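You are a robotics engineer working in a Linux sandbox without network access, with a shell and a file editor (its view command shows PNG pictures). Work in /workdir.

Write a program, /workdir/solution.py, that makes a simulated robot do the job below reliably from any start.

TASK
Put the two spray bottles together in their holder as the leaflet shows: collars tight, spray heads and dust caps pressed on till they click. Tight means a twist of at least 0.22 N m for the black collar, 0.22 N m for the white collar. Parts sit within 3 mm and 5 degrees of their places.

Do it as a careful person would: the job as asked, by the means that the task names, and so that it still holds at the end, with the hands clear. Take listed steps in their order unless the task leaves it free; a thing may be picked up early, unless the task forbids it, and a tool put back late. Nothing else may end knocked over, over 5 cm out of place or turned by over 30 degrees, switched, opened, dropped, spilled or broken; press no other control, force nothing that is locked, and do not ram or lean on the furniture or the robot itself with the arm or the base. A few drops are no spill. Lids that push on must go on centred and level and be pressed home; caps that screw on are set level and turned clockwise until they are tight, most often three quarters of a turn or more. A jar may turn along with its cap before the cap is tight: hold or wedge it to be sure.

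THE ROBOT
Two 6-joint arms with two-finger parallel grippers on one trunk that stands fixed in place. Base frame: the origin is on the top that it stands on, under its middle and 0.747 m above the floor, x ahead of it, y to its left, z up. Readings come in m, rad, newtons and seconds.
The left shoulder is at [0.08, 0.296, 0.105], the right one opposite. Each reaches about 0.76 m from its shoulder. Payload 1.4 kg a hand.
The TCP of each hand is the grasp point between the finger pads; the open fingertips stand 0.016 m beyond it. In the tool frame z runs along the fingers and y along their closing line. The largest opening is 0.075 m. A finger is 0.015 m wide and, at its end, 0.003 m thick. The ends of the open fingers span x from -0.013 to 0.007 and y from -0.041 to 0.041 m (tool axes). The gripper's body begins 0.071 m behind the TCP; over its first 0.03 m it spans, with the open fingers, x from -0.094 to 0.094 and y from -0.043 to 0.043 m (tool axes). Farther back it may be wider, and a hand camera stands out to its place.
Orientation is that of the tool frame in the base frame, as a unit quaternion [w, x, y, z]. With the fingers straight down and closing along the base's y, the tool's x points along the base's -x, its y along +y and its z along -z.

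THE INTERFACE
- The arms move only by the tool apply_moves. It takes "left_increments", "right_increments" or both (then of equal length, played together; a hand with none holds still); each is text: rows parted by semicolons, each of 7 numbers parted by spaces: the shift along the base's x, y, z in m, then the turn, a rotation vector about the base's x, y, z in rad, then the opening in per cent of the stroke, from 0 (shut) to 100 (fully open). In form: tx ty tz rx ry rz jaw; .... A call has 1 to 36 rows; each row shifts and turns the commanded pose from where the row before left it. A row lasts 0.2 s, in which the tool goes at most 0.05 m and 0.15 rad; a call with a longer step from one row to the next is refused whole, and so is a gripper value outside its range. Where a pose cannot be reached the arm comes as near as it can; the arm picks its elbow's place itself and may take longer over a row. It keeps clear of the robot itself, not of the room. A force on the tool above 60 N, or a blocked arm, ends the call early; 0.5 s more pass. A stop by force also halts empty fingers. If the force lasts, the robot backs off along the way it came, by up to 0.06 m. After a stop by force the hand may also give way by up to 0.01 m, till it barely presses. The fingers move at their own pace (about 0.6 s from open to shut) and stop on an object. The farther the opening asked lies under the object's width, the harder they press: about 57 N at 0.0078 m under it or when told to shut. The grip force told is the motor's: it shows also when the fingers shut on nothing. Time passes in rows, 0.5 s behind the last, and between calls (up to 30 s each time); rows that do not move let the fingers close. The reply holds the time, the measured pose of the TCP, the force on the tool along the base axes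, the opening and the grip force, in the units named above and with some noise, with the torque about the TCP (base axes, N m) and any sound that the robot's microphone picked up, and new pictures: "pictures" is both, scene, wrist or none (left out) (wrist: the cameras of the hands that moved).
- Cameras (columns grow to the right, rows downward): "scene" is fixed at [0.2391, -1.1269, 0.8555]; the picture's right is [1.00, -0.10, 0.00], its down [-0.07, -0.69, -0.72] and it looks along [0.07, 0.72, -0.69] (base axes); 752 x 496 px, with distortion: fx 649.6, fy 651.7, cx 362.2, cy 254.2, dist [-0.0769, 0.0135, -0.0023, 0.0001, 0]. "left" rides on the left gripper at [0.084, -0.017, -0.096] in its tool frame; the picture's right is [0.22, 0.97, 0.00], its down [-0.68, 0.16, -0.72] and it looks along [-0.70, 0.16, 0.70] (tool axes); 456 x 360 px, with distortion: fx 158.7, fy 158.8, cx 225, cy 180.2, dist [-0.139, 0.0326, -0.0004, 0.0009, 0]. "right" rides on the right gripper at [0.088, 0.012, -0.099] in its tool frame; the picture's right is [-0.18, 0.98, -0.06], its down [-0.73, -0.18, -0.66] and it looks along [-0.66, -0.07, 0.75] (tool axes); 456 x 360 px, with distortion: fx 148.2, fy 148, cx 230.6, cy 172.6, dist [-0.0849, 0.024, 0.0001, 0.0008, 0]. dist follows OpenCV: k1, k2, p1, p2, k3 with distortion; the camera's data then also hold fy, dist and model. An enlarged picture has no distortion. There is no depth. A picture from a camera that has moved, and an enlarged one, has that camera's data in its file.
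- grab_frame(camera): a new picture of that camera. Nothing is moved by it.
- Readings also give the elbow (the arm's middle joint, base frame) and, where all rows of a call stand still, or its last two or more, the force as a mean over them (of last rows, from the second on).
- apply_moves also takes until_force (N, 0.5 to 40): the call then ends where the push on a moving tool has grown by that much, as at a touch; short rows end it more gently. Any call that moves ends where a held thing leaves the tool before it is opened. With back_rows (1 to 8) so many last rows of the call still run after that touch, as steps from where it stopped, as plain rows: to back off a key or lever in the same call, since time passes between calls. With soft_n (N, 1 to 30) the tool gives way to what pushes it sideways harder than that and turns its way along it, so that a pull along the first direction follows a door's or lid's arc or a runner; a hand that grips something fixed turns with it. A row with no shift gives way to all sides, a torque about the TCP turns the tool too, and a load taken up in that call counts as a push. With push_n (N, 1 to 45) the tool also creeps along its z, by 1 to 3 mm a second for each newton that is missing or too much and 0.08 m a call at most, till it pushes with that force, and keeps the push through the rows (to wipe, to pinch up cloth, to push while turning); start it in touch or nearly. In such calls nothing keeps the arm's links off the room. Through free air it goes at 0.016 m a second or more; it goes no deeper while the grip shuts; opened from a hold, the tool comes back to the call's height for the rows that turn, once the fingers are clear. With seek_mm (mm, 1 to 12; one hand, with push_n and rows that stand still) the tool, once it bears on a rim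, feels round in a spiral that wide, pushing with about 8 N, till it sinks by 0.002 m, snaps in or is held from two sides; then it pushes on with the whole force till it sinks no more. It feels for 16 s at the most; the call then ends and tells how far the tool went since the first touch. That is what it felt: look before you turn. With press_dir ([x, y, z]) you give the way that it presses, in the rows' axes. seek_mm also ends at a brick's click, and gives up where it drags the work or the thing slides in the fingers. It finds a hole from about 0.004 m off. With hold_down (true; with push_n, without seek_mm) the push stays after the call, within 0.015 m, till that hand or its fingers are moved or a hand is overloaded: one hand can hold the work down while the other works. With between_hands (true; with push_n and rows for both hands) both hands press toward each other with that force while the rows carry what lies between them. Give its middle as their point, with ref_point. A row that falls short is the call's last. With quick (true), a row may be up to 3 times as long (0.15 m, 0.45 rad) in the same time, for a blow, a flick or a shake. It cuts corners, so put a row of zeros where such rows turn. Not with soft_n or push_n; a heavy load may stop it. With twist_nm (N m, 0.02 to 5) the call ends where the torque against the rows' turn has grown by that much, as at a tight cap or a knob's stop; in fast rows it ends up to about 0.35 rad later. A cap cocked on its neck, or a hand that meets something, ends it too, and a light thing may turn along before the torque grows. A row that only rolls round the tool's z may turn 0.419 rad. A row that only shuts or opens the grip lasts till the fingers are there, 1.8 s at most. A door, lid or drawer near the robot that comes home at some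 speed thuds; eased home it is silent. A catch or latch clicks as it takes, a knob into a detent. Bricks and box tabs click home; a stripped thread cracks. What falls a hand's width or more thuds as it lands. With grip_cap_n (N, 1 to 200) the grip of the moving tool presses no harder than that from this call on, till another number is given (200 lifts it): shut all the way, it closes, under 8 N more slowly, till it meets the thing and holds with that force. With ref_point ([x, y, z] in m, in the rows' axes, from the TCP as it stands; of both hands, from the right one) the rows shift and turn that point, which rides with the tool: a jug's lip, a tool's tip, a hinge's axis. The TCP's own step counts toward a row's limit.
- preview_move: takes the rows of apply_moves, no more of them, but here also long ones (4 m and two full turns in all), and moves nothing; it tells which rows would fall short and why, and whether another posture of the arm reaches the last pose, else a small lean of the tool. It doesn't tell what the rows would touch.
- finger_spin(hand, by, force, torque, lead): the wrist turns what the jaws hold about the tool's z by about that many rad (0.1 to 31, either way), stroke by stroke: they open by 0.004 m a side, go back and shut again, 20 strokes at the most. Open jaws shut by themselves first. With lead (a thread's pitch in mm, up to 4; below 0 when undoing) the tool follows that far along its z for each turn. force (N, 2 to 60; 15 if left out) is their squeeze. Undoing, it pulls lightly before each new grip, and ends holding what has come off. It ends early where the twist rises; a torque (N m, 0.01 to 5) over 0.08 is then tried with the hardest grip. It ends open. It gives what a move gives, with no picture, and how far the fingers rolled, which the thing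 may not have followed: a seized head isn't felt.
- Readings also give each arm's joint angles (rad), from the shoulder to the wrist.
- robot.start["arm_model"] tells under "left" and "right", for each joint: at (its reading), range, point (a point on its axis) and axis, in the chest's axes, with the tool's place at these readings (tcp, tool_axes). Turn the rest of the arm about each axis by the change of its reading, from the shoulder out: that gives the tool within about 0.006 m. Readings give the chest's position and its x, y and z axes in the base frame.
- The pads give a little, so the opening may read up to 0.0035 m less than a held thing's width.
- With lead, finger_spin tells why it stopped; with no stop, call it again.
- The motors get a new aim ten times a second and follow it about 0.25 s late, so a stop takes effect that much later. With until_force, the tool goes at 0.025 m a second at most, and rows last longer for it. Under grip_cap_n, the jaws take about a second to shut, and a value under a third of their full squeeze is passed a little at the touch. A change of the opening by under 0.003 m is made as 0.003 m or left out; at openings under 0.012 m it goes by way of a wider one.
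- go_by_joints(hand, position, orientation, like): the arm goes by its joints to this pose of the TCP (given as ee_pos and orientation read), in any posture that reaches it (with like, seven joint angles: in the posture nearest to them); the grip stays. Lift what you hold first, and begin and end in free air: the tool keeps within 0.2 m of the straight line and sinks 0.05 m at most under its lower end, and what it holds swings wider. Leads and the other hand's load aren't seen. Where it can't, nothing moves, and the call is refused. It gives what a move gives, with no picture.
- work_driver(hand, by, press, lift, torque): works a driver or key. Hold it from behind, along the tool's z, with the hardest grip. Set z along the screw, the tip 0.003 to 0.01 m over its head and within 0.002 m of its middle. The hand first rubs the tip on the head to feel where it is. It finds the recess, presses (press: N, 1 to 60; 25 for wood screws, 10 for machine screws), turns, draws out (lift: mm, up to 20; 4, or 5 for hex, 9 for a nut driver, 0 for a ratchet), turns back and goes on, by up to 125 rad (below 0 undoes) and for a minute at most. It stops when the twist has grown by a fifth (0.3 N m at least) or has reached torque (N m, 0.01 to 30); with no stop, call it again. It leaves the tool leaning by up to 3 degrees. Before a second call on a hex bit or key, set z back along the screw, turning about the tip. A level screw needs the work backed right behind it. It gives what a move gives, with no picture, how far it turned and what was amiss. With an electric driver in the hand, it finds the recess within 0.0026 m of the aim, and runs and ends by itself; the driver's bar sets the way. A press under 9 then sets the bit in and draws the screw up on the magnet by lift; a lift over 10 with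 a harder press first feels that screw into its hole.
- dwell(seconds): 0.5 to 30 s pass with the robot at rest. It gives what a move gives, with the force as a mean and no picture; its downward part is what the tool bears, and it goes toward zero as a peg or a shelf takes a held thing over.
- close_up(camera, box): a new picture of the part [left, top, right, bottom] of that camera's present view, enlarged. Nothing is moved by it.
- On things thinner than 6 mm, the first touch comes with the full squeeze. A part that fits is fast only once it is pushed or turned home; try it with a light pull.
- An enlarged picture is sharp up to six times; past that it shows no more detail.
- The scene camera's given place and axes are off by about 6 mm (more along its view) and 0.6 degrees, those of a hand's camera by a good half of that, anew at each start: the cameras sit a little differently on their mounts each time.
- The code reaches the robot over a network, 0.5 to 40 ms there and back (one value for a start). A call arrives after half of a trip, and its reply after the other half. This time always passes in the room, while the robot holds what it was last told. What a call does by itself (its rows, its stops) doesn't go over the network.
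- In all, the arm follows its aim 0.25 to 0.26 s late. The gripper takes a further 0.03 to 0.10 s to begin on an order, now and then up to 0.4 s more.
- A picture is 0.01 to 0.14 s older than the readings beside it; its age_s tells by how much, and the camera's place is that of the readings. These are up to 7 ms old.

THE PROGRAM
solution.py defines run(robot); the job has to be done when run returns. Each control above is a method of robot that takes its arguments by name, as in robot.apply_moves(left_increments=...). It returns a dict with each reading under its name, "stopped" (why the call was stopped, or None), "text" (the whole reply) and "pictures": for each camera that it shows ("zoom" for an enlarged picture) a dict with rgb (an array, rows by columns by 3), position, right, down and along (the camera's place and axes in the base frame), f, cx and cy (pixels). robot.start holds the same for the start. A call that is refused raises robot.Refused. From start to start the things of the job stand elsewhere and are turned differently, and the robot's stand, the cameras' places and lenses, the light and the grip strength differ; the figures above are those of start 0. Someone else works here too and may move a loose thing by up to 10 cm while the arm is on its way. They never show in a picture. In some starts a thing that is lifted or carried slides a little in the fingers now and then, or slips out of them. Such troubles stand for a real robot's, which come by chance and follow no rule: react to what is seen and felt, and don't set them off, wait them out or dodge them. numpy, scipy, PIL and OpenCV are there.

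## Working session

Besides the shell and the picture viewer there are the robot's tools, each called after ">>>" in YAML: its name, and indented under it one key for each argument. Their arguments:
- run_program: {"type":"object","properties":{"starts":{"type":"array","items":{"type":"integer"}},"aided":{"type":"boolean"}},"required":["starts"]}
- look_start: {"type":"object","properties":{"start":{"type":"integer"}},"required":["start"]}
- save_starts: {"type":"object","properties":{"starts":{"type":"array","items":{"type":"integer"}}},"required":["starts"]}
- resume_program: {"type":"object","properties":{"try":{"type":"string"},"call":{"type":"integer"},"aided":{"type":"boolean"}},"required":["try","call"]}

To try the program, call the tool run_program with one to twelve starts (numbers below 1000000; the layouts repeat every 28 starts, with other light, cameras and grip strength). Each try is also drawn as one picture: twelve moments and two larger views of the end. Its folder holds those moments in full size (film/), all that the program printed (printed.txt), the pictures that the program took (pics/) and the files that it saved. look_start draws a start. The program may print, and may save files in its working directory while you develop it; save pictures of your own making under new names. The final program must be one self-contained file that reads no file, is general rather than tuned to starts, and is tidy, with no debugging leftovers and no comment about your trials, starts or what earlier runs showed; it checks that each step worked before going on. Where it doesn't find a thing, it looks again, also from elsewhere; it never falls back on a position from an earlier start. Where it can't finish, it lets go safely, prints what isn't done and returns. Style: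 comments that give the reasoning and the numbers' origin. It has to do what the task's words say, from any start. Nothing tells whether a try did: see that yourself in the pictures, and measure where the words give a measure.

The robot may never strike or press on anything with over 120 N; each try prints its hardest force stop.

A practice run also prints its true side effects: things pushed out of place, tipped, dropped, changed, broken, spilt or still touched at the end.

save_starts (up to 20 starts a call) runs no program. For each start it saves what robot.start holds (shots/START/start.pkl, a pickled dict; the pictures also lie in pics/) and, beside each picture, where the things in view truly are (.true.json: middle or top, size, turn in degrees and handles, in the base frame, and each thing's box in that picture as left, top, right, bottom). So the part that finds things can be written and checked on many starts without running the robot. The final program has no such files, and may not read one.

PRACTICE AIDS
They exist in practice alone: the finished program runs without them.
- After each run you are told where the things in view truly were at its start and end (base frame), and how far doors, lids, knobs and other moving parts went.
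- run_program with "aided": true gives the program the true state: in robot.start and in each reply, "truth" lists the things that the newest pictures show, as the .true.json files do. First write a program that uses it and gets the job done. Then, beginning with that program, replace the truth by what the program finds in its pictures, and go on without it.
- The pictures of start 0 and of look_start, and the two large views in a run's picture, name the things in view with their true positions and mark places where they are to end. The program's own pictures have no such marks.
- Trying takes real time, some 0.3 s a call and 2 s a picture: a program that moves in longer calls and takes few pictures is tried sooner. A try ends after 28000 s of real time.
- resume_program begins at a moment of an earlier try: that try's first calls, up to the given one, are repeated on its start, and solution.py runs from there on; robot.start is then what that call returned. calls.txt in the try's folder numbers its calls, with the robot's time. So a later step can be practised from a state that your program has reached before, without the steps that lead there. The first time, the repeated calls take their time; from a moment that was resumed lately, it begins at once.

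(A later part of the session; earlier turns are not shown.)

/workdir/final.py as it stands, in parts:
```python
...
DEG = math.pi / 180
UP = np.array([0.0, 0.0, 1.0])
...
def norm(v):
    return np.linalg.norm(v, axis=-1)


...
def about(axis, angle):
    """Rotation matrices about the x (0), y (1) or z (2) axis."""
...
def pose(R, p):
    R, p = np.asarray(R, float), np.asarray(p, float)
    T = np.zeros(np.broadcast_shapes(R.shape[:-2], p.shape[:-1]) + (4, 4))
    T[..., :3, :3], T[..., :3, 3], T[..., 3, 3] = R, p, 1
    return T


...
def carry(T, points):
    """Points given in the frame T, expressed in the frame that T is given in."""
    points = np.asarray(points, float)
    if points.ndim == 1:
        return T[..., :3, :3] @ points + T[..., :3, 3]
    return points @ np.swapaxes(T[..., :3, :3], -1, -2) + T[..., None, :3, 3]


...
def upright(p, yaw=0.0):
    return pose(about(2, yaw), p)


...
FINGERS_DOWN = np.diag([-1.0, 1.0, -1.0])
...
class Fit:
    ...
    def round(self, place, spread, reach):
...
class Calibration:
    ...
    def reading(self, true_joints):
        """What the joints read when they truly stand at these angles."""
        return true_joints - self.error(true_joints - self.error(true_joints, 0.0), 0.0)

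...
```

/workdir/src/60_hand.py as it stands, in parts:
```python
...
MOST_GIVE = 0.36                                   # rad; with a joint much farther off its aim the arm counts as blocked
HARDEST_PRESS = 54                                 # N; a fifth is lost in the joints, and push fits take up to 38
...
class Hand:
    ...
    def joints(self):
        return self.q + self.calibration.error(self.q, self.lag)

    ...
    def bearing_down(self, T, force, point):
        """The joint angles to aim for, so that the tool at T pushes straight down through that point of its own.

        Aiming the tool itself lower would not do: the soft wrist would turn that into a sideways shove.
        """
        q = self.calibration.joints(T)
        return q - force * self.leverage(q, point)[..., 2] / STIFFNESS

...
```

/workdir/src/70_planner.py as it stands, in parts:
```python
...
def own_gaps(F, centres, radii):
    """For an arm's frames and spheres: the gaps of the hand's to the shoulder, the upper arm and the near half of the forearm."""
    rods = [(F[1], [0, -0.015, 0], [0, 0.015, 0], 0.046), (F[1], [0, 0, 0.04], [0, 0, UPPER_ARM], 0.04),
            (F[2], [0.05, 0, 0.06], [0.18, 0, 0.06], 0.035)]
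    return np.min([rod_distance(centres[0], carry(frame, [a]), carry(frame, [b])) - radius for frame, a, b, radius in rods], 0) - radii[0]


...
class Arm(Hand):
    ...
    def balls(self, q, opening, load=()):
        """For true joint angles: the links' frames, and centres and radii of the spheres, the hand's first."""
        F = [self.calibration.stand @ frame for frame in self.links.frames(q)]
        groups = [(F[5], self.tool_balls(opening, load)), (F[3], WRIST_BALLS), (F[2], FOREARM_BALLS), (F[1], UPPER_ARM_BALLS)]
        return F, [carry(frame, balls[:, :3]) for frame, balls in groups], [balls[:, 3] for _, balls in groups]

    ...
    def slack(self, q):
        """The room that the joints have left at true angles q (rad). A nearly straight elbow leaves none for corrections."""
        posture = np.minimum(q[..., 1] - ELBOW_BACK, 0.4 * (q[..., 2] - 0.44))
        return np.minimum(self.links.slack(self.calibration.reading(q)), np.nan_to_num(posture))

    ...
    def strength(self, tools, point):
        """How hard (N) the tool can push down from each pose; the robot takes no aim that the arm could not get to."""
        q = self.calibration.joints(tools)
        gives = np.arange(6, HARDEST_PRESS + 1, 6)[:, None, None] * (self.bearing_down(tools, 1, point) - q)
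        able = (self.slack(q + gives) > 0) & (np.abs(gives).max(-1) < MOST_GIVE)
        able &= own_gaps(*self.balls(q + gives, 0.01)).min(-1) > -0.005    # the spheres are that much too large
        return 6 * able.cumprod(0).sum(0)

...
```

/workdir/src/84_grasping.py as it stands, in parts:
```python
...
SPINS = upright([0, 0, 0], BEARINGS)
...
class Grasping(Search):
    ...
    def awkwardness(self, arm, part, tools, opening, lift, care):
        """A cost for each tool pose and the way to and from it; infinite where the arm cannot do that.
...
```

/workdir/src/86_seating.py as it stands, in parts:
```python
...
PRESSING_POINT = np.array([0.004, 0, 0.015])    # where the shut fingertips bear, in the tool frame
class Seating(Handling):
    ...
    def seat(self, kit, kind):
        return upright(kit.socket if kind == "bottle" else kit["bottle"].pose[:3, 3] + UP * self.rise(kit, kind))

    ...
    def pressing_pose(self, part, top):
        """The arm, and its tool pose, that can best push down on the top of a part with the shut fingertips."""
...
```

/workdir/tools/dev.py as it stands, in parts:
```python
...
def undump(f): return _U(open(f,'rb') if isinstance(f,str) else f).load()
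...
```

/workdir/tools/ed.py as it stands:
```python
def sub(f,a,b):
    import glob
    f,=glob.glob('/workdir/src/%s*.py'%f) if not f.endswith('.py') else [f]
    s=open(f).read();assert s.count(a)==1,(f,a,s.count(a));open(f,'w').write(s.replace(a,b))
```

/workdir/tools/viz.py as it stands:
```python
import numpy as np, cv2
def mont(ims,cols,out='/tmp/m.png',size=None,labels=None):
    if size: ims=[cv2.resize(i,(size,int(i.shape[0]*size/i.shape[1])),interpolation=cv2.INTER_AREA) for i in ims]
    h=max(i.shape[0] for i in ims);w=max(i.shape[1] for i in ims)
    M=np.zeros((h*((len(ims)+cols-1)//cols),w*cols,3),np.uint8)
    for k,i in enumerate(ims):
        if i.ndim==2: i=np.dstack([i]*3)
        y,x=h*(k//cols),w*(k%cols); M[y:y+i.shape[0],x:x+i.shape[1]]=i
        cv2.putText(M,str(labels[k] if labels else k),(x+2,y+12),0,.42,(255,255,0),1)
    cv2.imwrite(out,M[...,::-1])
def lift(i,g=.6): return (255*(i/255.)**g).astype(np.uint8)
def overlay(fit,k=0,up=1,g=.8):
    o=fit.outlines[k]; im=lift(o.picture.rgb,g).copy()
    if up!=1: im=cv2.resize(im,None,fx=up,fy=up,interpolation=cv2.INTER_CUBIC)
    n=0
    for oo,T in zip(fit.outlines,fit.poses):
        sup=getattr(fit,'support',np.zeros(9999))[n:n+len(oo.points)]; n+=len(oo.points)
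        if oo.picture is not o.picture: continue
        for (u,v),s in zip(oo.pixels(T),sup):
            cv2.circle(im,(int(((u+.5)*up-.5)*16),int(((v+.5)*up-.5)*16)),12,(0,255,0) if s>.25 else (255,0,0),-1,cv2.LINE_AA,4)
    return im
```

```bash
cd /workdir && cat src/85_handling.py src/60_hand.py
```

```text
# ---------------------------------------------------------------------------------------------
# Picking parts up and setting them down.
# ---------------------------------------------------------------------------------------------

class Handling(Grasping):
    @property
    def held_pose(self):
        return self.worker.tool @ self.grip

    def load(self):
        balls = self.held.shape.balls()
        return [np.column_stack([carry(self.grip, balls[:, :3]), balls[:, 3]])]

    def blockers(self, picture, part):
        """What may hide a resting part: the other things on the map, and the one in the hand."""
        held = [moved_hull(h, inverse(picture.eye) @ self.held_pose) for h in self.held.shape.hulls] if self.held else []
        return self.room.blockers(picture, [part]) + held

    def sighting(self, part, guesses, reach, height):
        """A close-up of a resting part and its fit from each guess; None for one that the picture does not bear out."""
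        points = surround(part.shape, part.pose, reach + 0.004)
        picture = self.worker.look(points[points[:, 2] > part.pose[2, 3] - 0.04 - reach])    # not a pump's hidden tube
        if picture is None:
            return None, [None] * len(guesses)
        fits = [fit_resting(picture, part.shape, [guess], self.blockers(picture, part), reach, height) for guess in guesses]
        trace("see " + part.name, *[x for fit in fits if fit for x in (fit, fit.x * 1e3)], fits[0] and fits[0].pose[:3, 3] * 1e3)
        part.vanished = all(fit and fit.score < 0.12 and fit.share > 0.5 for fit in fits)
        return picture, [fit if fit and fit.score > LEAST_SCORE[part.kind] - 0.1 and len(fit.support) > 50 and fit.share > 0.15
                         and abs(fit.x[2]) < 0.003 + 2 * height else None for fit in fits]

    def measure(self, part, reach, height=0.001):
        """Place a resting part anew, within reach of where it is thought to be; False if it is not there."""
        _, (fit,) = self.sighting(part, [part.pose], reach, height)
        if fit:
            part.pose = fit.pose
        return bool(fit)

    def come_close(self, part, side):
        """Bring the camera near a part, as much as may be on that side of it; False if it cannot get there."""
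        arm, target = self.worker, carry(part.pose, UP * HOLDS[part.kind].height)
        q, eyes = arm.viewpoints(target, 0.14 if is_small(part) else 0.18, 0.28, 0.025)
        away = eyes[:, :3, 3] - target
        merit = unit(away) @ unit(side + UP) - 4 * norm(away) - 0.1 * norm(q - arm.joints) + 9 * self.room.in_sight(part, target, eyes)
        return arm.try_travel(q[np.argsort(-merit)])

    def inspect(self, part):
        """Make sure from close by that a loose part is what and where it seems, and which end of it is which."""
        lead, flip, inward = 0.0, pose(about(0, math.pi), 2 * part.shape.middle), unit(self.worker.links.foot - part.middle)
        for side in np.outer([1, -1], part.pose[:3, 2]) if lies(part.pose) else about(2, [0, 1.5, -1.5]) @ inward:
            self.come_close(part, side)
            guesses = [part.pose, part.pose @ flip] if is_small(part) else [part.pose]
            picture, fits = self.sighting(part, guesses, 0.007 if self.sunk(part) else 0.014, 0.002)
            best = best_fit(filter(None, fits))
            if best is None:
                return False
            part.pose = best.pose if best is fits[0] else best.pose @ flip
            scores = [fit.score if fit else LEAST_SCORE[part.kind] - 0.1 for fit in fits]
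            if not self.sunk(part):
                if self.coloured_like(picture, part.kind, part.pose, self.room.blockers(picture, [part])) not in (part, None):
                    return False
            # A head looks much the same either way up, but seldom stands on its top: that takes three views to believe.
            lead += scores[0] - scores[-1] + 0.05 * part.pose[2, 2]
            if not lies(part.pose) and lead * part.pose[2, 2] > 0:
                break
        trace("lead", lead)
        if lead < 0:
            part.pose = part.pose @ flip
        return True

    def track_down(self, part):
        """Have a fresh, close sighting of a loose part. If it is no longer where it was, search from there."""
        for _ in range(4):
            place = part.last_seen if part.pose is None else part.middle
            self.employ(next(arm for arm in self.arms_by_distance(place) if len(arm.calibration.hand_views) >= 6))
            if part.pose is None:
                self.worker.rise(0.14)
                self.search([part], place, 0.09, ALL_FACES)
            if self.inspect(part):
                return
            self.mistakes.append((part, part.pose[:3, 3]))
            self.lose(self.rack if self.in_rack(part) else part)
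        raise Trouble(f"the {part.name} is not found")

    def grips_it(self):
        return -0.0039 < self.worker.opening - self.width < 0.0015    # the pads give by up to 3.5 mm

    def measure_held(self):
        """Fit the held part in the hand camera's picture, for it may have slid or turned between the pads.

        Returns whether the picture bears it out. If it does not, the part is taken to sit as it did.
        """
        arm, part = self.worker, self.held
        if not self.grips_it():
            raise Trouble(f"the fingers are not on the {part.name}")
        picture = arm.look(surround(part.shape, self.held_pose, 0.012))
        to_camera, blockers = inverse(arm.calibration.mount), self.room.blockers(picture, [part])
        from_pads = inverse(PADS) @ self.grip

        def place(x):
            return [to_camera @ nudged(PADS, x) @ from_pads]

        def fitted(spread, start):
            return Fit([(picture, part.shape, blockers)], place, spread, start, (12, 8, 4, 2.5))

        guesses = [place([0, 0, 0, 0, tilt, 0])[0] for tilt in np.linspace(-0.3, 0.3, 21)]
        starts = [between(PADS, arm.calibration.mount @ T @ inverse(from_pads))
                  for _, T in likely_places(picture, part.shape, guesses, blockers, 0.01)]
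        slid = best_fit(fitted([0.005, 0.001, 0.005, 0.02, 0.2, 0.02], start) for start in [None] + starts)
        # One camera tells distance poorly, so if the part has hardly moved, what was known of it still counts.
        stayed = best_fit(fitted([0.0006, 0.001, 0.0006, 0.01, 0.04, 0.01], start) for start in (None, slid.x))
        fit = slid if norm(slid.x[:3]) > 0.002 and slid.score > stayed.score else stayed
        trace("held " + part.name, fit, fit.x * 1e3, "w", arm.opening * 1e3)
        if fit.score < LEAST_SCORE[part.kind] - (0.08 if fit is slid else 0.15):
            return False
        self.grip = nudged(PADS, fit.x) @ from_pads
        return True

    def seize(self, part, pick):
        """Shut the fingers on a part, looking twice on the way: someone may have moved it."""
        self.employ(pick.arm)
        arm, grasp = self.worker, pick.turned @ pick.grasp.tool
        wary = self.tries[part] % 2    # by the next try it has been seen afresh, so then it is these views that are poor
        arm.asked_opening = pick.opening + pick.grasp.width * (self.scale - 1)
        arm.travel(arm.calibration.joints(drawn_back(arm, part.pose @ grasp, self.standoff(part))))
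        for reach, distance in ((0.008, 0.6 * self.standoff(part)), (0.004, 0)):
            if not self.measure(part, reach) and (part.vanished or distance and wary):
                raise Trouble(f"the {part.name} is not where it was")
            arm.settle(drawn_back(arm, part.pose @ grasp, distance), 0.0007 + 0.02 * distance)
        grips = [inverse(arm.tool) @ part.pose @ turned for turned in (pick.turned, np.eye(4))]    # swivelled by the jaws, or not
        grips = [shifted(grip, carry(inverse(pick.grasp.tool) - grip, UP * HOLDS[part.kind].height) * [0, 1, 0]) for grip in grips]    # and centred
        self.held, self.width, self.landing, part.pose = part, pick.grasp.width * self.scale, None, None
        arm.grip(0, grip_cap_n=HOLDS[part.kind].squeeze)
        for self.grip in grips:
            if self.grips_it() and self.measure_held():
                return
        self.grip = grips[0]
        if wary or not self.grips_it():
            self.release()
            raise Trouble(f"the fingers have not got the {part.name}")

    def seize_in_place(self, part, place):
        part.pose = place
        pick = self.plan(part, place, part.kind == "head")
        if pick is None:
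            raise Trouble(f"the fingers cannot get at the {part.name}")
        self.seize(part, pick)

    def pick_up(self, part, pick):
        sunk = self.sunk(part)
        self.seize(part, pick)
        arm = self.worker
        arm.pursue(shifted(arm.tool, UP * HOLDS[part.kind].lift) if sunk else drawn_back(arm, arm.tool, self.standoff(part)))

    def bring(self, places, lift, fasten=False):
        """Carry the held part to lift above the handiest of the places. Returns that place, turned to suit the arm."""
        arm, grasp = self.worker, Grasp(inverse(self.grip)[None], np.array([self.width]), 0)
        choices = [self.options(arm, self.held, grasp, place, 0.008, lift, fasten, care=0.3) for place in places]
        (cost,), (place,) = min(choices, key=lambda choice: choice[0][0])
        if not np.isfinite(cost):
            raise Trouble(f"the {self.held.name} cannot be set down as it is held")
        arm.travel(arm.calibration.joints(shifted(place, UP * lift) @ grasp.tool[0]), self.load(), 0.15)
        return place

    def release(self):
        arm, part, standoff = self.worker, self.held, self.standoff(self.held)
        part.pose, self.held = self.held_pose, None
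        arm.relax()
        arm.grip(arm.opening + 0.009)
        arm.pursue(drawn_back(arm, arm.tool, standoff))

    def set_down(self, places):
        part, place = self.held, self.bring(places, 0.012)
        with suppress(Trouble):
            self.measure_held()
        self.worker.descend(place @ inverse(self.grip), 0.012)
        self.release()
        part.pose = place

    def draw_out(self, part):
        """With the shut fingertips behind it, draw a part to where the fingers can get round it."""
        arm, centre, height = self.worker, part.middle * [1, 1, 0], min(1.2 * part.middle[2], 0.014)

        def stations(choices):
            """A choice: joint angles that only give the tool's turn, the bearing of the draw, how far behind it starts."""
            ways, behind = heading(choices[:, 6]), choices[:, 7:]
            starts = pose(arm.links.tool(choices[:, :6])[:, :3, :3], centre + UP * height - ways * behind) @ upright(-UP * FINGERTIP)
            ends = shifted(starts, ways * (behind + 0.045))
            return np.array([shifted(starts, UP * 0.025), starts, ends, shifted(ends, UP * 0.025 - ways * 0.006)])

        def cost(choices):
            """Low where the part ends in the open, at a handy distance. Above 5 where the arm cannot do it."""
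            tools, ways = stations(choices), heading(choices[:, 6])
            room = np.min([self.room.gaps(centre + UP * 0.005 + ways * far, [part, arm]) for far in (0.02, 0.04, 0.06)], 0)
            total = (np.abs(norm(centre + ways * 0.06 - arm.links.foot) - 0.33) - np.minimum(room, 0.04) + choices[:, 7]
                     + 0.03 * tools[0, :, 2, 2] + 0.02 * np.abs((tools[0, :, :3, 0] * ways).sum(1)))
            joints = [arm.calibration.joints(T) for T in tools]
            able = (room > part.shape.radius) & (np.min([arm.slack(q) for q in joints], 0) > 0.04)
            for number, q in enumerate(joints):
                gaps = arm.ball_gaps(q[able], 0.002, ignore=[part] * (number > 1))
                total[able] += 2 * norm(np.maximum(0.025 - gaps, 0)) + 10 * (gaps.min(-1) < 0.003) * (1 - 100 * gaps.min(-1))
            return np.where(able, total, np.inf)

        bearing = math.atan2(*(centre - arm.links.foot)[1::-1])
        best, costs = cheapest(cost, [bearing - 0.6, 0, 1.4, 0.6, 0.9, -2, -math.pi, 0.012],
                               [bearing + 0.6, 0, 3.1, 0.6, 2.2, 2, math.pi, 0.045], 3000, self.random)
        if costs[0] > 5:
            self.lose(part)    # it may be something else, after all
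            raise Trouble(f"the fingers cannot get at the {part.name}")
        above, start, end, clear = stations(best)[:, 0]
        trace("draw", costs[0], best[0])
        arm.asked_opening = 0.002
        arm.travel(arm.calibration.joints(above))
        arm.settle(above, 0.001)
        for T in (start, start, shifted(start, (end - start)[:3, 3] / 2), end, clear):
            arm.pursue(T, 0.03)
        self.lose(part)

    def fetch(self, part, seat):
        """Get a part into a hand in such a way that it can go to its seat."""
        for _ in range(6):
            self.track_down(part)
            pick = self.plan(part, seat)
            if pick is None:
                self.draw_out(part)
                continue
            self.pick_up(part, pick)
            if pick.goal is None:
                return
            self.set_down([pick.goal])
        raise Trouble(f"no grasp takes the {part.name} to its place")


# ---------------------------------------------------------------------------------------------
# The working hand: moves given in the table frame, and its camera.
# ---------------------------------------------------------------------------------------------

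STROKE = 0.075
ROW_SECONDS = 0.2
MOST_ROWS = 36
STIFFNESS = np.array([80, 80, 80, 10, 10, 10])     # N m per rad, from the force read when a joint is off its aim
MOST_GIVE = 0.36                                   # rad; with a joint much farther off its aim the arm counts as blocked
HARDEST_PRESS = 54                                 # N; a fifth is lost in the joints, and push fits take up to 38
STICTION = np.array([3, 3, 3, 7, 7, 3]) / 1000     # rad; how far short of its aim each joint stops
MOST_BIAS = np.array([0.003] * 3 + [0.02] * 3)     # friction explains no more; beyond it something is in the way


class Trouble(Exception):
    """A step did not go as it should."""


def close_up(robot, camera, whole, points):
    """An enlarged picture round points in the camera's frame, or None if they are out of view."""
    pixels = whole.project(points[points[:, 2] > 0.01])
    if not whole.holds(pixels).any():
        return None
    low, high = np.maximum(pixels.min(0), 0), np.minimum(pixels.max(0), whole.size - 1)
    half = whole.size / 2 * min(max(((high - low) / whole.size).max(), 1 / 6), 0.98)    # sharp up to six times
    middle = np.clip((low + high) / 2, half, whole.size - half)
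    box = [int(round(v)) for v in (*(middle - half), *(middle + half))]
    return Picture(robot.close_up(camera=camera, box=box)["pictures"]["zoom"])


class Hand:
    def __init__(self, robot, side):
        self.robot, self.side = robot, side
        model = robot.start["arm_model"][side]
        self.links = Links(model)
        self.q, self.lag = self.links.from_readings(model["at"]), 0.0
        self.aim = self.links.tool(self.q)    # the commanded pose, in the readings' terms
        self.whole = Picture(robot.start["pictures"][side])
        self.calibration = Calibration(self.links, inverse(self.aim) @ self.whole.told)
        self.bias, self.clicked = np.zeros(6), False
        self.note(robot.start)
        self.asked_opening = min(self.opening, STROKE)

    def note(self, reply):
        w, x, y, z = reply[self.side + "_orientation"]
        self.read = pose(Rotation.from_quat([x, y, z, w]).as_matrix(), reply[self.side + "_ee_pos"])
        self.angles = [float(angle) for angle in reply[self.side + "_joint angles"]]
        coarse, fine = self.links.from_readings(self.angles), self.links.joints(self.read)
        self.turn_to(fine if np.abs(fine - coarse).max() < 0.03 else coarse)
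        self.opening = reply[self.side + "_width"]
        self.force = np.array(reply.get(self.side + "_mean force", reply[self.side + "_wrist_force"]))
        self.torque = np.array(reply[self.side + "_torque"]) @ self.read[:3, :3]    # in the tool's axes
        self.clicked |= bool(re.search(r"heard.*(snap|click)", reply.get("text", "")))
        return reply

    def turn_to(self, q):
        play = max(self.calibration.value["play"][0], 1e-4)
        self.lag, self.q = float(np.clip(self.lag - (q[0] - self.q[0]) / play, -1, 1)), q

    @property
    def tool(self):
        return self.calibration.tool(self.q, self.lag)

    @property
    def joints(self):
        return self.q + self.calibration.error(self.q, self.lag)

    def rows(self, steps):
        jaw = 100 * self.asked_opening / STROKE
        return {self.side + "_increments": "; ".join(" ".join(f"{v:.6f}" for v in (*step, jaw)) for step in steps)}

    def play(self, steps, **options):
        """Run rows of steps, in as many calls as it takes; ends at the first call that is stopped."""
        for first in range(0, len(steps), MOST_ROWS):
            part = steps[first:first + MOST_ROWS]
            reply = self.note(self.robot.apply_moves(**self.rows(part), **options))
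            for step in part:
                self.aim = nudged(self.aim, step)
            if reply["stopped"] or "out of reach" in reply["text"]:
                self.renew_aim()
                return {**reply, "stopped": reply["stopped"] or "a row fell short"}
        return reply

    def renew_aim(self):
        """Rows only shift the robot's aim, and a stop leaves that unknown. So name it outright: where the tool is."""
        self.aim, quaternion = self.read, np.roll(Rotation.from_matrix(self.read[:3, :3]).as_quat(), 1)
        trace("renew")
        with suppress(self.robot.Refused):
            self.note(self.robot.go_by_joints(hand=self.side, position=self.aim[:3, 3].tolist(),
                                              orientation=quaternion.tolist(), like=self.angles))

    def steps_through(self, true_joints):
        aims = np.concatenate([[self.aim], self.links.tool(self.calibration.reading(true_joints))])
        steps = []
        for step in between(aims[:-1], aims[1:]):
            pieces = math.ceil(max(norm(step[:3]) / 0.048, norm(step[3:]) / 0.145, 1e-6))
            steps += [step / pieces] * pieces
        return steps

    def follow(self, true_joints):
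        if not np.isfinite(true_joints).all():
            raise Trouble("a pose is out of reach")
        reply = self.play(self.steps_through(true_joints) + [np.zeros(6)])
        if reply["stopped"]:
            raise Trouble(f"the arm was stopped on its way ({reply['stopped']})")

    def joints_for(self, T):
        q = self.calibration.joints(T)
        if not self.links.slack(self.calibration.reading(q)) > -0.01:
            raise Trouble("a pose is out of reach")
        return q

    def step_to(self, T):
        """The step from the present aim to the one that brings the tool to T."""
        return between(self.aim, self.links.tool(self.calibration.reading(self.joints_for(T))))

    def glide(self, step, speed=0.08, **options):
        count = math.ceil(max(norm(step[:3]) / (speed * ROW_SECONDS), norm(step[3:]) / 0.1, 1))
        return self.play([step / count] * count + [np.zeros(6)], **options)

    def line(self, T, speed=0.08, **options):
        return self.glide(self.step_to(T), speed, **options)

    def pursue(self, T, speed=0.05, upward=0.7):
        """Go to T and learn by how much friction and load keep the tool off its aim; returns that miss.

        upward: the share of the miss in height that is learnt; none, where something may be in the way.
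        """
        reply = self.line(nudged(T, self.bias), speed)
        if reply["stopped"]:
            raise Trouble(f"the arm was stopped ({reply['stopped']})")
        miss = between(self.tool, T)
        self.bias = np.clip(self.bias + miss * [0.7, 0.7, upward, 0.4, 0.4, 0.4], -MOST_BIAS, MOST_BIAS)
        return miss

    def settle(self, T, within=0.5 * MM, speed=0.05):
        self.bias = np.zeros(6)
        for _ in range(6):
            if norm(self.pursue(T, speed)[:3]) < within:
                break

    def descend(self, T, height):
        """Take the tool straight down from that height to T. Returns how far above T it was held up."""
        self.settle(shifted(T, UP * height))
        past, trail = [], max(np.abs(self.leverage(self.q, np.zeros(3))[:, 2]) @ STICTION, 0.002)    # behind the aim
        while height > -0.004 - trail:
            height -= np.clip(height / 5, 0.0015, 0.01)
            miss = self.pursue(shifted(T, UP * height), upward=0)
            left = height - miss[2]
            past.append((height, left))
            trace("lower", height * 1e3, miss * 1e3, self.force)
            # The force reading is too coarse for parts this light; being held up shows in the way made.
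            earlier = [was for asked, was in past if asked - height > 2 * trail]
            if left < 0.0006 or earlier and earlier[-1] - left < 0.001:
                break
        return left

    def relax(self):
        """Take the aim back to where the tool is, so that it does not spring when it lets go."""
        self.glide(between(self.aim, self.read))

    def leverage(self, q, point):
        """For true joint angles: how a point fixed to the tool moves with each joint, a row per joint."""
        tools = self.links.tool(q[..., None, :] + np.vstack([np.zeros(6), 1e-5 * np.eye(6)]))
        places = carry(tools, point)
        return (places[..., 1:, :] - places[..., :1, :]) / 1e-5

    def bearing_down(self, T, force, point):
        """The joint angles to aim for, so that the tool at T pushes straight down through that point of its own.

        Aiming the tool itself lower would not do: the soft wrist would turn that into a sideways shove.
        """
        q = self.calibration.joints(T)
        return q - force * self.leverage(q, point)[..., 2] / STIFFNESS

    def press(self, point, most):
        """Push down from where the tool is, 3 N harder each time, until something clicks. False if the tool slides off."""
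        T, rest, borne = self.tool, self.joints_for(self.tool), False
        give = self.bearing_down(T, 1, point) - rest
        with suppress(Trouble):    # a stop takes the push off by itself
            for force in np.arange(6, min(most, MOST_GIVE / np.abs(give).max()) + 1, 3):
                self.follow((rest + force * give)[None])
                trace("press", force, between(T, self.tool) * 1e3, self.force)
                borne = norm(carry(self.tool, point) - carry(T, point)) < 0.018    # 10 mm are the arm's own give
                if self.clicked or not borne:
                    break
            self.follow(rest + np.outer([0.75, 0.5, 0.25, 0.1], force * give))
        self.follow(rest[None])
        return borne

    def grip(self, opening, **options):
        self.asked_opening = float(np.clip(opening, 0, STROKE))
        return self.play([np.zeros(6)] * 2, **options)
```

```bash
cd /workdir && cat src/20_kinematics.py && ls runs | grep 041 && ls runs/041_start248/*.pkl | head -40 && cat tools/lib.py
```

```text
# ---------------------------------------------------------------------------------------------
# The arm's links. The lengths are the distances between the joint axes of robot.start["arm_model"].
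# ---------------------------------------------------------------------------------------------

SHOULDER = np.array([0.02, 0.0, 0.105])
UPPER_ARM = 0.264
FOREARM = np.array([0.245, 0.0, 0.06])
WRIST_DROP = 0.074
WRIST_TO_TCP = np.array([0.044, 0.0, 0.1663])
FINGERS_DOWN = np.diag([-1.0, 1.0, -1.0])
MASSES = [(1, 1.5, [0, 0, 0.13]), (2, 1.0, [0.12, 0, 0.055]), (3, 0.47, [0.005, 0, -0.06]),    # link, kg, centre
          (4, 0.4, [0, 0, -0.035]), (5, 0.6, [-0.033, 0, -0.08])]
REAL_JOINTS = [0, 1, 3, 4, 5, 6]    # the third of the seven readings is a joint that this arm lacks


class Links:
    """Kinematics of one arm. Angles count as on the right arm; three of the left arm's are mirrored."""

    def __init__(self, model):
        self.foot = np.array([model["point"][0][0], model["point"][0][1], 0.0])
        mirrored = model["axis"][0][2] < 0
        self.sign = np.array([-1, 1, 1, 1, -1, -1]) if mirrored else np.ones(6)
        self.zero = np.array([0, 0, 0, 0, math.pi if mirrored else 0, 0])
        ends = self.from_readings(np.array(model["range"]).T)
        self.low, self.high = ends.min(0), ends.max(0)

    def from_readings(self, angles):
        return np.asarray(angles)[..., REAL_JOINTS] * self.sign + self.zero

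    def frames(self, q):
        """Poses of the turret, upper arm, forearm, wrist link, roll motor and tool."""
        q = np.asarray(q, float)
        R1 = about(2, q[..., 0])
        R2 = R1 @ about(1, q[..., 1])
        R3 = R2 @ about(1, q[..., 2] - math.pi / 2)
        R4 = R3 @ about(1, q[..., 3] - math.pi / 2)
        R5 = R4 @ about(0, math.pi / 2 - q[..., 4])
        R6 = R5 @ about(2, -q[..., 5]) @ FINGERS_DOWN
        shoulder = self.foot + R1 @ SHOULDER
        elbow = shoulder + R2[..., 2] * UPPER_ARM
        knuckle = elbow + R3 @ FOREARM
        wrist = knuckle - R4[..., 2] * WRIST_DROP
        return [pose(R1, self.foot), pose(R2, shoulder), pose(R3, elbow), pose(R4, knuckle),
                pose(R5, wrist), pose(R6, wrist + R6 @ WRIST_TO_TCP)]

    def tool(self, q):
        return self.frames(q)[-1]

    def joints(self, T):
        """The elbow-up joint angles for tool poses; NaN where the arm is too short."""
        R = T[..., :3, :3]
        wrist = T[..., :3, 3] - R @ WRIST_TO_TCP - self.foot
        q1 = np.arctan2(wrist[..., 1], wrist[..., 0])
        M = about(2, -q1) @ R @ FINGERS_DOWN
        pitch = np.arctan2(M[..., 0, 2], M[..., 2, 2])
        q5 = math.pi / 2 + np.arcsin(np.clip(M[..., 1, 2], -1, 1))
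        q6 = np.arctan2(-M[..., 1, 0], M[..., 1, 1])
        out = norm(wrist[..., :2]) + WRIST_DROP * np.sin(pitch) - SHOULDER[0]
        up = wrist[..., 2] + WRIST_DROP * np.cos(pitch) - SHOULDER[2]
        span, fore = np.hypot(out, up), norm(FOREARM)
        with np.errstate(invalid="ignore"):
            bend = np.arccos((span ** 2 - UPPER_ARM ** 2 - fore ** 2) / (2 * UPPER_ARM * fore))
        q2 = np.arctan2(out, up) - np.arctan2(fore * np.sin(bend), UPPER_ARM + fore * np.cos(bend))
        q3 = bend + math.atan2(FOREARM[2], FOREARM[0])
        return np.stack([q1, q2, q3, pitch + math.pi - q2 - q3, q5, q6], -1)

    def gravity(self, q):
        """The torque of the links' weight about each joint (N m), from rough masses for such an arm."""
        F = self.frames(q)
        torque = np.zeros(np.shape(q))
        for joint in range(1, 5):
            axis = -F[4][..., :3, 0] if joint == 4 else F[joint][..., :3, 1]
            for link, mass, centre in MASSES[joint - 1:]:
                lever = carry(F[link], centre) - F[joint][..., :3, 3]
                torque[..., joint] += 9.81 * mass * (lever[..., 0] * axis[..., 1] - lever[..., 1] * axis[..., 0])
        return torque

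    def slack(self, q):
        """How far the joint nearest to an end is from it (rad); negative where out of reach."""
        return np.nan_to_num(np.minimum(q - self.low, self.high - q), nan=-9.0).min(-1)


041_start225
041_start229
041_start234
041_start248
041_start271
041_start280
041_start282
041_start283
runs/041_start248/blob0069.pkl
runs/041_start248/blob0070.pkl
runs/041_start248/blob0071.pkl
runs/041_start248/blob0072.pkl
runs/041_start248/blob0073.pkl
runs/041_start248/blob0074.pkl
runs/041_start248/blob0075.pkl
runs/041_start248/blob0076.pkl
runs/041_start248/blob0077.pkl
runs/041_start248/blob0078.pkl
runs/041_start248/blob0082.pkl
runs/041_start248/blob0083.pkl
runs/041_start248/blob0084.pkl
runs/041_start248/blob0085.pkl
runs/041_start248/blob0086.pkl
runs/041_start248/blob0087.pkl
runs/041_start248/blob0088.pkl
runs/041_start248/blob0089.pkl
runs/041_start248/blob0090.pkl
runs/041_start248/blob0091.pkl
runs/041_start248/blob0092.pkl
runs/041_start248/blob0099.pkl
runs/041_start248/blob0100.pkl
runs/041_start248/blob0101.pkl
runs/041_start248/blob0102.pkl
runs/041_start248/blob0103.pkl
runs/041_start248/blob0104.pkl
runs/041_start248/blob0110.pkl
runs/041_start248/blob0111.pkl
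runs/041_start248/blob0112.pkl
runs/041_start248/blob0113.pkl
runs/041_start248/blob0114.pkl
runs/041_start248/blob0115.pkl
runs/041_start248/blob0116.pkl
runs/041_start248/blob0117.pkl
runs/041_start248/blob0118.pkl
runs/041_start248/blob0119.pkl
runs/041_start248/blob0120.pkl
runs/041_start248/blob0121.pkl
runs/041_start248/blob0124.pkl
import glob,sys,pickle,time,json
sys.path.insert(0,'/workdir/tools')
for _f in sorted(glob.glob('/workdir/src/[0-9]*.py')): exec(compile(open(_f).read(),_f,'exec'))
exec(open('/workdir/tools/dev.py').read()); _D.save=False
from viz import mont,lift,overlay
np.set_printoptions(precision=3,suppress=True,linewidth=200)
def truth_of(n):
    T={}
    for f in glob.glob(f'/workdir/shots/{n}/pics/*.true.json'):
        for t in json.load(open(f))['things']: T[t['name']]=t
    return T
def start_of(n): return pickle.load(open(f'/workdir/shots/{n}/start.pkl','rb'))
SHOTS=list(range(32))+[56,57,84,85]
def load_survey(path):
    d=undump(path);S=d[0] if isinstance(d,tuple) else d
    for a in S.room.arms:
        o=a.calibration
        if 'skew' not in o.value: o.value['skew']=np.zeros(1)
    return d
```

```bash
cd /workdir && ls runs/041_start248/ck_* runs/041_start229/ck_* && cat tools/ed.py && cat tools/mock.py | head -60 && diff -rq src src_041
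```

```text
runs/041_start229/ck_bottle0_121.pkl
runs/041_start229/ck_bottle0_475.pkl
runs/041_start229/ck_bottle1_158.pkl
runs/041_start229/ck_bottle1_644.pkl
runs/041_start229/ck_cap1_883.pkl
runs/041_start229/ck_collar0_334.pkl
runs/041_start229/ck_collar1_500.pkl
runs/041_start229/ck_head0_667.pkl
runs/041_start229/ck_head0_752.pkl
runs/041_start229/ck_head0_766.pkl
runs/041_start229/ck_head0_773.pkl
runs/041_start229/ck_head0_778.pkl
runs/041_start229/ck_head0_783.pkl
runs/041_start229/ck_head0_789.pkl
runs/041_start229/ck_head0_796.pkl
runs/041_start229/ck_head1_803.pkl
runs/041_start229/ck_pump0_208.pkl
runs/041_start229/ck_pump1_270.pkl
runs/041_start248/ck_bottle0_172.pkl
runs/041_start248/ck_bottle0_625.pkl
runs/041_start248/ck_bottle1_1358.pkl
runs/041_start248/ck_bottle1_1370.pkl
runs/041_start248/ck_bottle1_1376.pkl
runs/041_start248/ck_bottle1_1382.pkl
runs/041_start248/ck_bottle1_1388.pkl
runs/041_start248/ck_bottle1_1394.pkl
runs/041_start248/ck_bottle1_1401.pkl
runs/041_start248/ck_bottle1_1408.pkl
runs/041_start248/ck_bottle1_209.pkl
runs/041_start248/ck_bottle1_879.pkl
runs/041_start248/ck_cap0_982.pkl
runs/041_start248/ck_cap1_1055.pkl
runs/041_start248/ck_cap1_1070.pkl
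runs/041_start248/ck_collar0_466.pkl
runs/041_start248/ck_collar1_651.pkl
runs/041_start248/ck_collar1_725.pkl
runs/041_start248/ck_head0_903.pkl
runs/041_start248/ck_head1_940.pkl
runs/041_start248/ck_pump0_312.pkl
runs/041_start248/ck_pump1_373.pkl
runs/041_start248/ck_pump1_399.pkl
def sub(f,a,b):
    import glob
    f,=glob.glob('/workdir/src/%s*.py'%f) if not f.endswith('.py') else [f]
    s=open(f).read();assert s.count(a)==1,(f,a,s.count(a));open(f,'w').write(s.replace(a,b))
# kinematic mock robot (no physics, pictures = flat grey); for planning tests only
class Mock:
    Refused=ValueError
    def __init__(s,n):
        s.start=start_of(n);s.L={k:Links(s.start['arm_model'][k]) for k in('left','right')}
        s.T={k:L.tool(L.from_readings(s.start['arm_model'][k]['at'])) for k,L in s.L.items()};s.w={k:.075 for k in s.L};s.t=0;s.calls=0
        s.M={k:inverse(s.T[k])@Picture(s.start['pictures'][k]).told for k in s.L}
    def reply(s):
        r={'stopped':None,'text':''}
        for k,L in s.L.items():
            q=(L.joints(s.T[k])-L.zero)*L.sign;assert np.isfinite(q).all()
            r.update({k+'_ee_pos':s.T[k][:3,3],k+'_orientation':Rotation.from_matrix(s.T[k][:3,:3]).as_quat()[[3,0,1,2]],k+'_joint angles':np.insert(q,2,0),k+'_width':s.w[k],k+'_wrist_force':[0,0,0],k+'_torque':[0,0,0],k+'_gripper_force':0})
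        return r
    def apply_moves(s,**o):
        for k in s.L:
            for row in o.get(k+'_increments','').split(';') if k+'_increments' in o else ():
                v=np.array(row.split(),float);assert norm(v[:3])<=.05 and norm(v[3:6])<=.15;s.T[k]=nudged(s.T[k],v);s.w[k]=v[6]*.00075;s.t+=.2
        s.t+=.5;s.calls+=1;return s.reply()
    def grab_frame(s,camera):
        d=dict(s.start['pictures'][camera])
        if camera!='scene':
            C=s.T[camera]@s.M[camera];d.update(position=C[:3,3],right=C[:3,0],down=C[:3,1],along=C[:3,2])
        return {'pictures':{camera:d}}
    def close_up(s,camera,box): return {'pictures':{'zoom':s.grab_frame(camera)['pictures'][camera]}}
Files src/60_hand.py and src_041/60_hand.py differ
Files src/70_planner.py and src_041/70_planner.py differ
Files src/82_search.py and src_041/82_search.py differ
Files src/84_grasping.py and src_041/84_grasping.py differ
Files src/85_handling.py and src_041/85_handling.py differ
Files src/86_seating.py and src_041/86_seating.py differ
Files src/90_assembly.py and src_041/90_assembly.py differ
```

```bash
cd /workdir && cat > /tmp/e1.py <<'EOF'
exec(open('/workdir/tools/ed.py').read())
sub('70', """        able = (self.slack(q + gives) > 0) & (np.abs(gives).max(-1) < MOST_GIVE)
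""", """        able = (self.links.slack(self.calibration.reading(q + gives)) > 0) & (np.abs(gives).max(-1) < MOST_GIVE)
""")
EOF
python /tmp/e1.py && cat > /tmp/t1.py <<'EOF'
exec(open('/workdir/tools/lib.py').read())
job=undump('runs/041_start248/ck_cap1_1055.pkl')
job=job[0] if isinstance(job,tuple) else job
job.parts=[p for k in job.kits for p in k.values()]
print(type(job), job.worker.side, job.holder.middle)
for arm in job.room.arms: print(arm.side, arm.links.low, arm.links.high)
for kit in job.kits:
  for kind in ('cap',):
    for n in (1,2,3):
        part=kit[kind]; job.presses[part]=n
        arm,T=job.pressing_pose(part, carry(job.seat(kit,kind), UP*part.shape.top))
        print(part.name,n,arm.side,arm.strength(T[None],PRESSING_POINT), arm.calibration.joints(T), arm.bearing_down(T,54,PRESSING_POINT)-arm.calibration.joints(T))
EOF
timeout 300 python /tmp/t1.py 2>&1 | tail -30
```

```text
<class '__main__.Assembly'> left [ 0.131 -0.211  0.013]
left [-3.019 -1.536  0.035 -1.536  0.035 -2.059] [2.583 2.059 3.054 1.536 3.107 2.059]
right [-2.583 -1.536  0.035 -1.536  0.035 -2.059] [3.019 2.059 3.054 1.536 3.107 2.059]
#0 pressing 1.918 left [-1.388  0.632  0.921  1.153  1.585  0.003] [ 0.073 -0.416 -0.906]
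grey cap 1 left [54] [-1.388  0.632  0.921  1.153  1.585  0.003] [ 0.     0.313  0.208  0.347 -0.012  0.003]
#0 pressing 1.918 left [-1.388  0.632  0.921  1.153  1.585  0.003] [ 0.073 -0.416 -0.906]
grey cap 2 left [54] [-1.388  0.632  0.921  1.153  1.585  0.003] [ 0.     0.313  0.208  0.347 -0.012  0.003]
#0 pressing 1.918 left [-1.388  0.632  0.921  1.153  1.585  0.003] [ 0.073 -0.416 -0.906]
grey cap 3 left [54] [-1.388  0.632  0.921  1.153  1.585  0.003] [ 0.     0.313  0.208  0.347 -0.012  0.003]
#0 pressing 3.698 left [-1.257  0.721  0.926  0.927  2.287  0.791] [-0.492 -0.587 -0.643]
clear cap 1 left [36] [-1.257  0.721  0.926  0.927  2.287  0.791] [ 0.     0.351  0.233  0.522 -0.425  0.002]
#0 pressing 4.298 left [-1.257  0.721  0.926  0.927  2.287  0.791] [-0.492 -0.587 -0.643]
clear cap 2 left [36] [-1.257  0.721  0.926  0.927  2.287  0.791] [ 0.     0.351  0.233  0.522 -0.425  0.002]
#0 pressing 4.898 left [-1.257  0.721  0.926  0.927  2.287  0.791] [-0.492 -0.587 -0.643]
clear cap 3 left [36] [-1.257  0.721  0.926  0.927  2.287  0.791] [ 0.     0.351  0.233  0.522 -0.425  0.002]
```

```bash
cd /workdir && grep -n "able = (self.links" src/70_planner.py; cat > /tmp/t1.py <<'EOF'
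exec(open('/workdir/tools/lib.py').read())
job=undump('runs/041_start248/ck_cap1_1055.pkl')
job=job[0] if isinstance(job,tuple) else job
job.parts=[p for k in job.kits for p in k.values()]
kit=job.kits[1];part=kit['cap'];top=carry(job.seat(kit,'cap'), UP*part.shape.top)
print(top)
tilts = np.arange(5, 70, 5) * DEG
turns = (SPINS[:, None, :3, :3] @ about(1, -tilts) @ FINGERS_DOWN).reshape(-1, 3, 3)
tools = pose(turns, top) @ upright(-PRESSING_POINT)
for arm in job.room.arms:
    q, loaded = arm.calibration.joints(tools), arm.bearing_down(tools, HARDEST_PRESS, PRESSING_POINT)
    aw=job.awkwardness(arm, part, tools, 0, 0.02, 0.5); st=arm.strength(tools, PRESSING_POINT)
    c=aw+3*norm(loaded-q)
    ok=np.flatnonzero(np.isfinite(c))
    print(arm.side,len(ok))
    for i in ok[np.argsort(c[ok])][:8]:
        print('  ',round(aw[i],2),round(c[i],2),st[i],q[i],loaded[i]-q[i], own_gaps(*arm.balls(q[i],0.01)).min(), own_gaps(*arm.balls(loaded[i],0.01)).min())
EOF
timeout 300 python /tmp/t1.py 2>&1 | tail -30
```

```text
159:        able = (self.links.slack(self.calibration.reading(q + gives)) > 0) & (np.abs(gives).max(-1) < MOST_GIVE)
[ 0.127 -0.244  0.138]
left 42
   0.38 2.89 24 [-1.329  0.598  1.114  0.735  1.984  0.435] [ 0.     0.354  0.254  0.677 -0.225  0.003] 0.046033199833336105 0.024061822224071064
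   0.57 2.93 30 [-1.302  0.68   0.966  0.881  2.108  0.614] [ 0.     0.353  0.241  0.586 -0.304  0.002] 0.04365905719705039 0.022053172878856844
   0.33 2.96 24 [-1.36   0.546  1.205  0.642  1.848  0.271] [ 0.     0.355  0.263  0.743 -0.147  0.003] 0.04698734291798916 0.02495904340711677
   0.41 2.97 24 [-1.282  0.601  1.145  0.706  2.17   0.588] [ 0.     0.352  0.252  0.654 -0.334  0.002] 0.04842415576411249 0.026342080778215385
   0.35 3.05 24 [-1.395  0.518  1.253  0.592  1.703  0.117] [ 0.     0.356  0.268  0.781 -0.071  0.003] 0.047283440843000984 0.02527851589405726
   0.72 3.1 36 [-1.257  0.721  0.926  0.927  2.287  0.791] [ 0.     0.351  0.233  0.522 -0.425  0.002] 0.04440185866471398 0.02299549567747536
   0.58 3.12 30 [-1.235  0.654  1.09   0.763  2.361  0.758] [ 0.     0.349  0.241  0.569 -0.459  0.002] 0.04955884433124291 0.027737273060130838
   0.42 3.14 24 [-1.431  0.511  1.264  0.581  1.554 -0.033] [0.    0.356 0.269 0.791 0.005 0.003] 0.04729183753084476 0.025285436578432907
right 1
   0.68 2.11 6 [ 0.779 -1.015  2.277  1.389  1.684  0.23 ] [ 0.     0.047  0.199  0.428 -0.046 -0.003] 0.003063903640585463 -0.03642156993937065
```

```bash
cd /workdir && python tools/sum.py 041 | sed -E 's/s{8,}/s8+/g' | cut -c1-900; echo; python tools/sum.py 038 | sed -E 's/s{8,}/s8+/g' | cut -c1-700
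```

```text
041_start225 ssssss B0_151(l5). B1_185(l5).. P0_233(l30). P1_293(l25). C0_348(l10).....c[T0.36] B0_555. C1_576(l5).c[T0.33] B1_732. H0_760(l25).!sn15 H1_803(l20).!sn15 K0_845(l-40>)(l25)..!sn6.000 K1_992(r90).....!sn6 <Both spray bottles are together.> <real 1804 cpu 221 MB 372> 

041_start229 sssss B0_121(r0). B1_158(r0).. P0_208(r25). P1_270(r20). C0_334(r25).c[T0.38] B0_475. C1_500(r5).c[T0.42] B1_644. H0_667(r25).c!th <black head has not stayed on> H0_752s <no grasp takes black head to its place> H0_766 <no grasp takes black head to its place> H0_773 <no grasp takes black head to its place> H0_778 <no grasp takes black head to its place> H0_783 <no grasp takes black head to its place>m H0_789 <no grasp takes black head to its place> H0_796 <no grasp takes black head to its place> H1_803(r45>)(r5).!sn42 K1_883(r65)..m!sn18 <black head, grey cap> <real 1704 cpu 298 MB 354> 

041_start234 sss B0_106(r0). B1_143(r5). P0_180(r20). P1_242(r25). C0_305(r20).c[T0.37] B0_453. C1_479(r10)..c[T0.40] B1_626. H0_650(r-35>)(r15)!sn. H1_711(r10)!sn. K0_749(r60>)(l70)...6!sn9 K1_927(r55)...!sn6 <Both spray bottles are together.> <real 1719 cpu 180 MB 355> 

041_start248 s8+ B0_172(r5). B1_209(l35).... P0_312(r25). P1_373(l60) <fingers have not got white pump> P1_399(l60). C0_466(r0).c[T0.34] B0_625. C1_651(r15)... <arm was stopped on its way (a row fell short)> C1_725(r10)c[T0.35] B1_879. H0_903(r10)!sn. H1_940(r25)!sn. K0_982(l60).6!sn18 K1_1055(r75>) <arm was stopped (a row fell short)> K1_1070(r-65>)(l65).............. <clear cap does not go in> B1_1358s <no grasp takes blue bottle to its place> B1_1370 <no grasp takes blue bottle to its place> B1_1376 <no grasp takes blue bottle to its place> B1_1382 <no grasp takes blue bottle to its place> B1_1388 <no grasp takes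 blue bottle to its place> B1_1394 <no grasp takes blue bottle to its place> B1_1401 <no grasp takes blue bottle to its place> B1_1408 <no grasp takes blue bottle to its place> <blue bottle, clear cap> <real 2328 cpu 395 MB 355> 

041_start271 ss B0_87(r5). B1_123(r5). P0_160(r25). P1_220(r25). C0_284(r5).c[T0.35] B0_440. C1_462(r15).c[T0.39] B1_618. H0_642(r15).!sn30 H1_693(r10).!sn36 K0_745(r-65>)(r55).!sn12 K1_847 <fingers cannot get at clear cap> K1_854ss(r0>)(r-45)..!sn9 <Both spray bottles are together.> <real 1700 cpu 197 MB 352> 

041_start280 sssss B0_124(r0). B1_161(r0). P0_199(r20). P1_257(r25). C0_320(r5).c[T0.33] B0_447. C1_473(r-20).c[T0.40] B1_613. H0_638(r5).!sn24 H1_683 <no grasp takes white head to its place> H1_689s(r20).!sn18 K0_743(r110>)(r60)..!sn18 K1_856(r135>)(r60).!sn15 <Both spray bottles are together.> <real 1559 cpu 182 MB 353> 

041_start282 ssssss B0_189(r0). B1_227(r0). P0_264(r20). P1_321(r25). C0_375(r-15).c[T0.34] B0_509. C1_534(r10).c <a pose is out of reach> B1_666. C1_692(r5)c[T0.37] B1_731. H0_756(r15).!sn36 H1_804(r10).!sn42 K0_849(r75>)(r55).!sn39 K1_948(r55).!sn39 <Both spray bottles are together.> <real 1759 cpu 214 MB 354> 

041_start283 ssssss B0_136(l5). B1_177(l20). P0_222(l25). P1_282(l25). C0_342(l10).c[T0.42] B0_506. C1_534(l10).c <a pose is out of reach> B1_660. C1_688(l10)c[T0.54] B1_765. H0_793(l10).!sn H1_837(l10).6!sn42 K0_880(l80)....!sn15 K1_983(l60)...!sn18 <Both spray bottles are together.> <real 1929 cpu 193 MB 354> 


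038_start202 ssssss B0_133(l5). B1_176(l0). P0_213(l25). P1_276(l20). C0_340(l40) <black collar is not where it was> C0_350sDs(l35).c[T0.36] B0_511.. C1_546(l10).c[T0.42] B1_691. H0_720(l40>)(l10).!sn39 H1_808(l10).!sn42 K0_863(l70).m!sn30 K1_931(l-70).......!sn15 <Both spray bottles are together.> <real 1609 cpu 159 MB 339> 

038_start208 ssss B0_120(r5). B1_159(r0). P0_195(r20). P1_259(r25). C0_321Ds(r10).c[T0.36] B0_466. C1_489(r0).c[T0.33] B1_618. H0_642(r-20>)(r10).!sn18 H1_713(r10).!sn12 K0_757(r-45)..!sn15 K1_832(r70) <clear cap is not seen where it should be> K1_852...!sn15 <Both spray bottles are together.> <real 1343 cpu 156 MB 342> 

038_start214 ssss B0_108(r5). B1_148(r5). P0_188(r30). P1_245(r35). C0_309(r15).c <MOVED leaflet 358 359 [-34. -41.]> <MOVED leaflet 360 361 [-5. -5.]> <MOVED leaflet 362 363 [ 0. -16.]> <MOVED leaflet 432 433 [ 2. -2.]> <MOVED leaflet 452 453 [ 2. -2.]>[T0.33] B0_453 <MOVED leaflet 454 455 [ 3. -1.]>. C1_479(r10).c <MOVED leaflet 520 521 [-2. 19.]> <MOVED leaflet 522 523 [-51. 19.]> <MOVED leaflet 525 526 [14. 2.]> <left camera does not see blue bottle> B1_531 <MOVED leaflet 531 532 [1. 3.]>. C1_555(r10)c <MOVED leaflet 573 574 [ 2. 22.]> <MOVED leaflet 579 580 [ -6. -75.]> <MOVED pump rack 579 580 [ -8. -25.]> <MOVED pump rack 580 581 [-2. -3.]> <MOVED leaflet 581 582 [ 0. -3.]> <MOVED pum

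038_start217 ss B0_87(r5). B1_128(r0). P0_164(r40). P1_226(r30). C0_288(r15).c[T0.33] B0_428. C1_457Ds(r10)...c[T0.41] B1_654. H0_676(r10).!sn39 H1_722(r10).!sn24 K0_765(r100>)(r65).m!sn24 K1_868(r-45)..!sn24 <Both spray bottles are together.> <real 1463 cpu 148 MB 341> 

038_start218 ss B0_78(r0). B1_114(r5). P0_158(r35). P1_219(r40). C0_279(r0).c[T0.40] B0_409.... C1_468(r5)...c[T0.33] B1_614. H0_641(r30).c <black head has not stayed on> B0_735s(r-45). H0_786s(r-65).n.c(r10)!sn39 H1_920(r5).!sn42 K0_971(r55).!sn15 K1_1037(r65) <clear cap is not seen where it should be> K1_1089s(r75) <blue bottle is not seen where it should be> K1_1144ss(r75).............. <clear cap does not go in> K1_1414ss(r55).!sn15 <Both spray bottles are together.> <real 1992 cpu 194 MB 340> 

038_start219 ssssss B0_145(r5). B1_187(r5). P0_225(r30). P1_286(r25). C0_348(r5).c[T0.34] B0_494. C1_520(r10).c[T0.35] B1_660. H0_684(r10).!sn30 H1_729(r25).!sn12 K0_770(r-45) <amber bottle is not seen where it should be> K0_793.!sn36 K1_852(r-80).....!sn30 <Both spray bottles are together.> <real 1561 cpu 148 MB 341> 

038_start221 s8+ B0_194(r0). B1_233(r0). P0_270(r25). P1_330(r25). C0_397(r10).c[T0.39] B0_549. C1_574(r5).c <a pose is out of reach> B1_690. C1_716(r5)c[T0.40] B1_794. H0_820(r10).!sn45 H1_870(r10).!sn42 K0_918(r55).!sn27 K1_984ss(r-60).!sn33 <Both spray bottles are together.> <real 1647 cpu 201 MB 343> 

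038_start223 ssss B0_124(r5). B1_163(r5). P0_201(r25). P1_259(r30). C0_325(r10).c[T0.40] B0_442. C1_468(r10).c[T0.37] B1_615. H0_643(r10) <black head is not where it was> H0_651s(r15).!sn45 H1_712(r10).!sn K0_760(r85)......m6!sn33 K1_887(r110>)(r60).!sn33 <Both spray bottles are together.> <real 1357 cpu 137 MB 342> 
```

```bash
cd /workdir && cat tools/sum.py; cat exp/full.py
```

```text
import sys,re,glob
# sum.py RUN... : one token per step, troubles in full
for pat in sys.argv[1:]:
  for d in sorted(glob.glob('/workdir/runs/%s*'%pat)) if '_' not in pat else ['/workdir/runs/'+pat]:
    o=[];last='';prev=0
    for l in open(d+'/printed.txt'):
        l=re.sub(' +',' ',l.rstrip());w=l.split()
        if not w or l[0]==" ": continue
        if w[0]=='CHECKPOINT': o.append(' '+w[1].replace('bottle','B').replace('pump','P').replace('collar','C').replace('head','H').replace('cap','K'))
        elif w[0][0]!='#':
            m=re.search(r'turned with ([\d.]+)',l)
            o.append('[T%s]'%m.group(1) if m else ' <%s>'%re.sub(r'^\w+ \w+: |; the commanded.*|stopped in row \d+ |the ','',l)[:90])
        elif w[1]=='LEFT': o.append('.')
        elif w[1]=='scan': o.append('s')
        elif w[1]=='margin': o.append('m')
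        elif w[1]=='caught': o.append('c' if w[2]=='True' else 'n')
        elif w[1]=='draw': o.append('D')
        elif w[1]=='plan': o.append('(%s%s%s)'%(w[4][0],w[8],'' if w[6]=='1' else '>'))
        elif w[1]=='>>' and 'heard' in l: last=re.search(r'heard: (\w+)',l).group(1);o.append('!'+last[:2])
        elif w[1]=='press' and last=='snap': o.append(w[2]);last=''
    print(d.split('/')[-1],''.join(o),'\n')
run=guarded(run)
```

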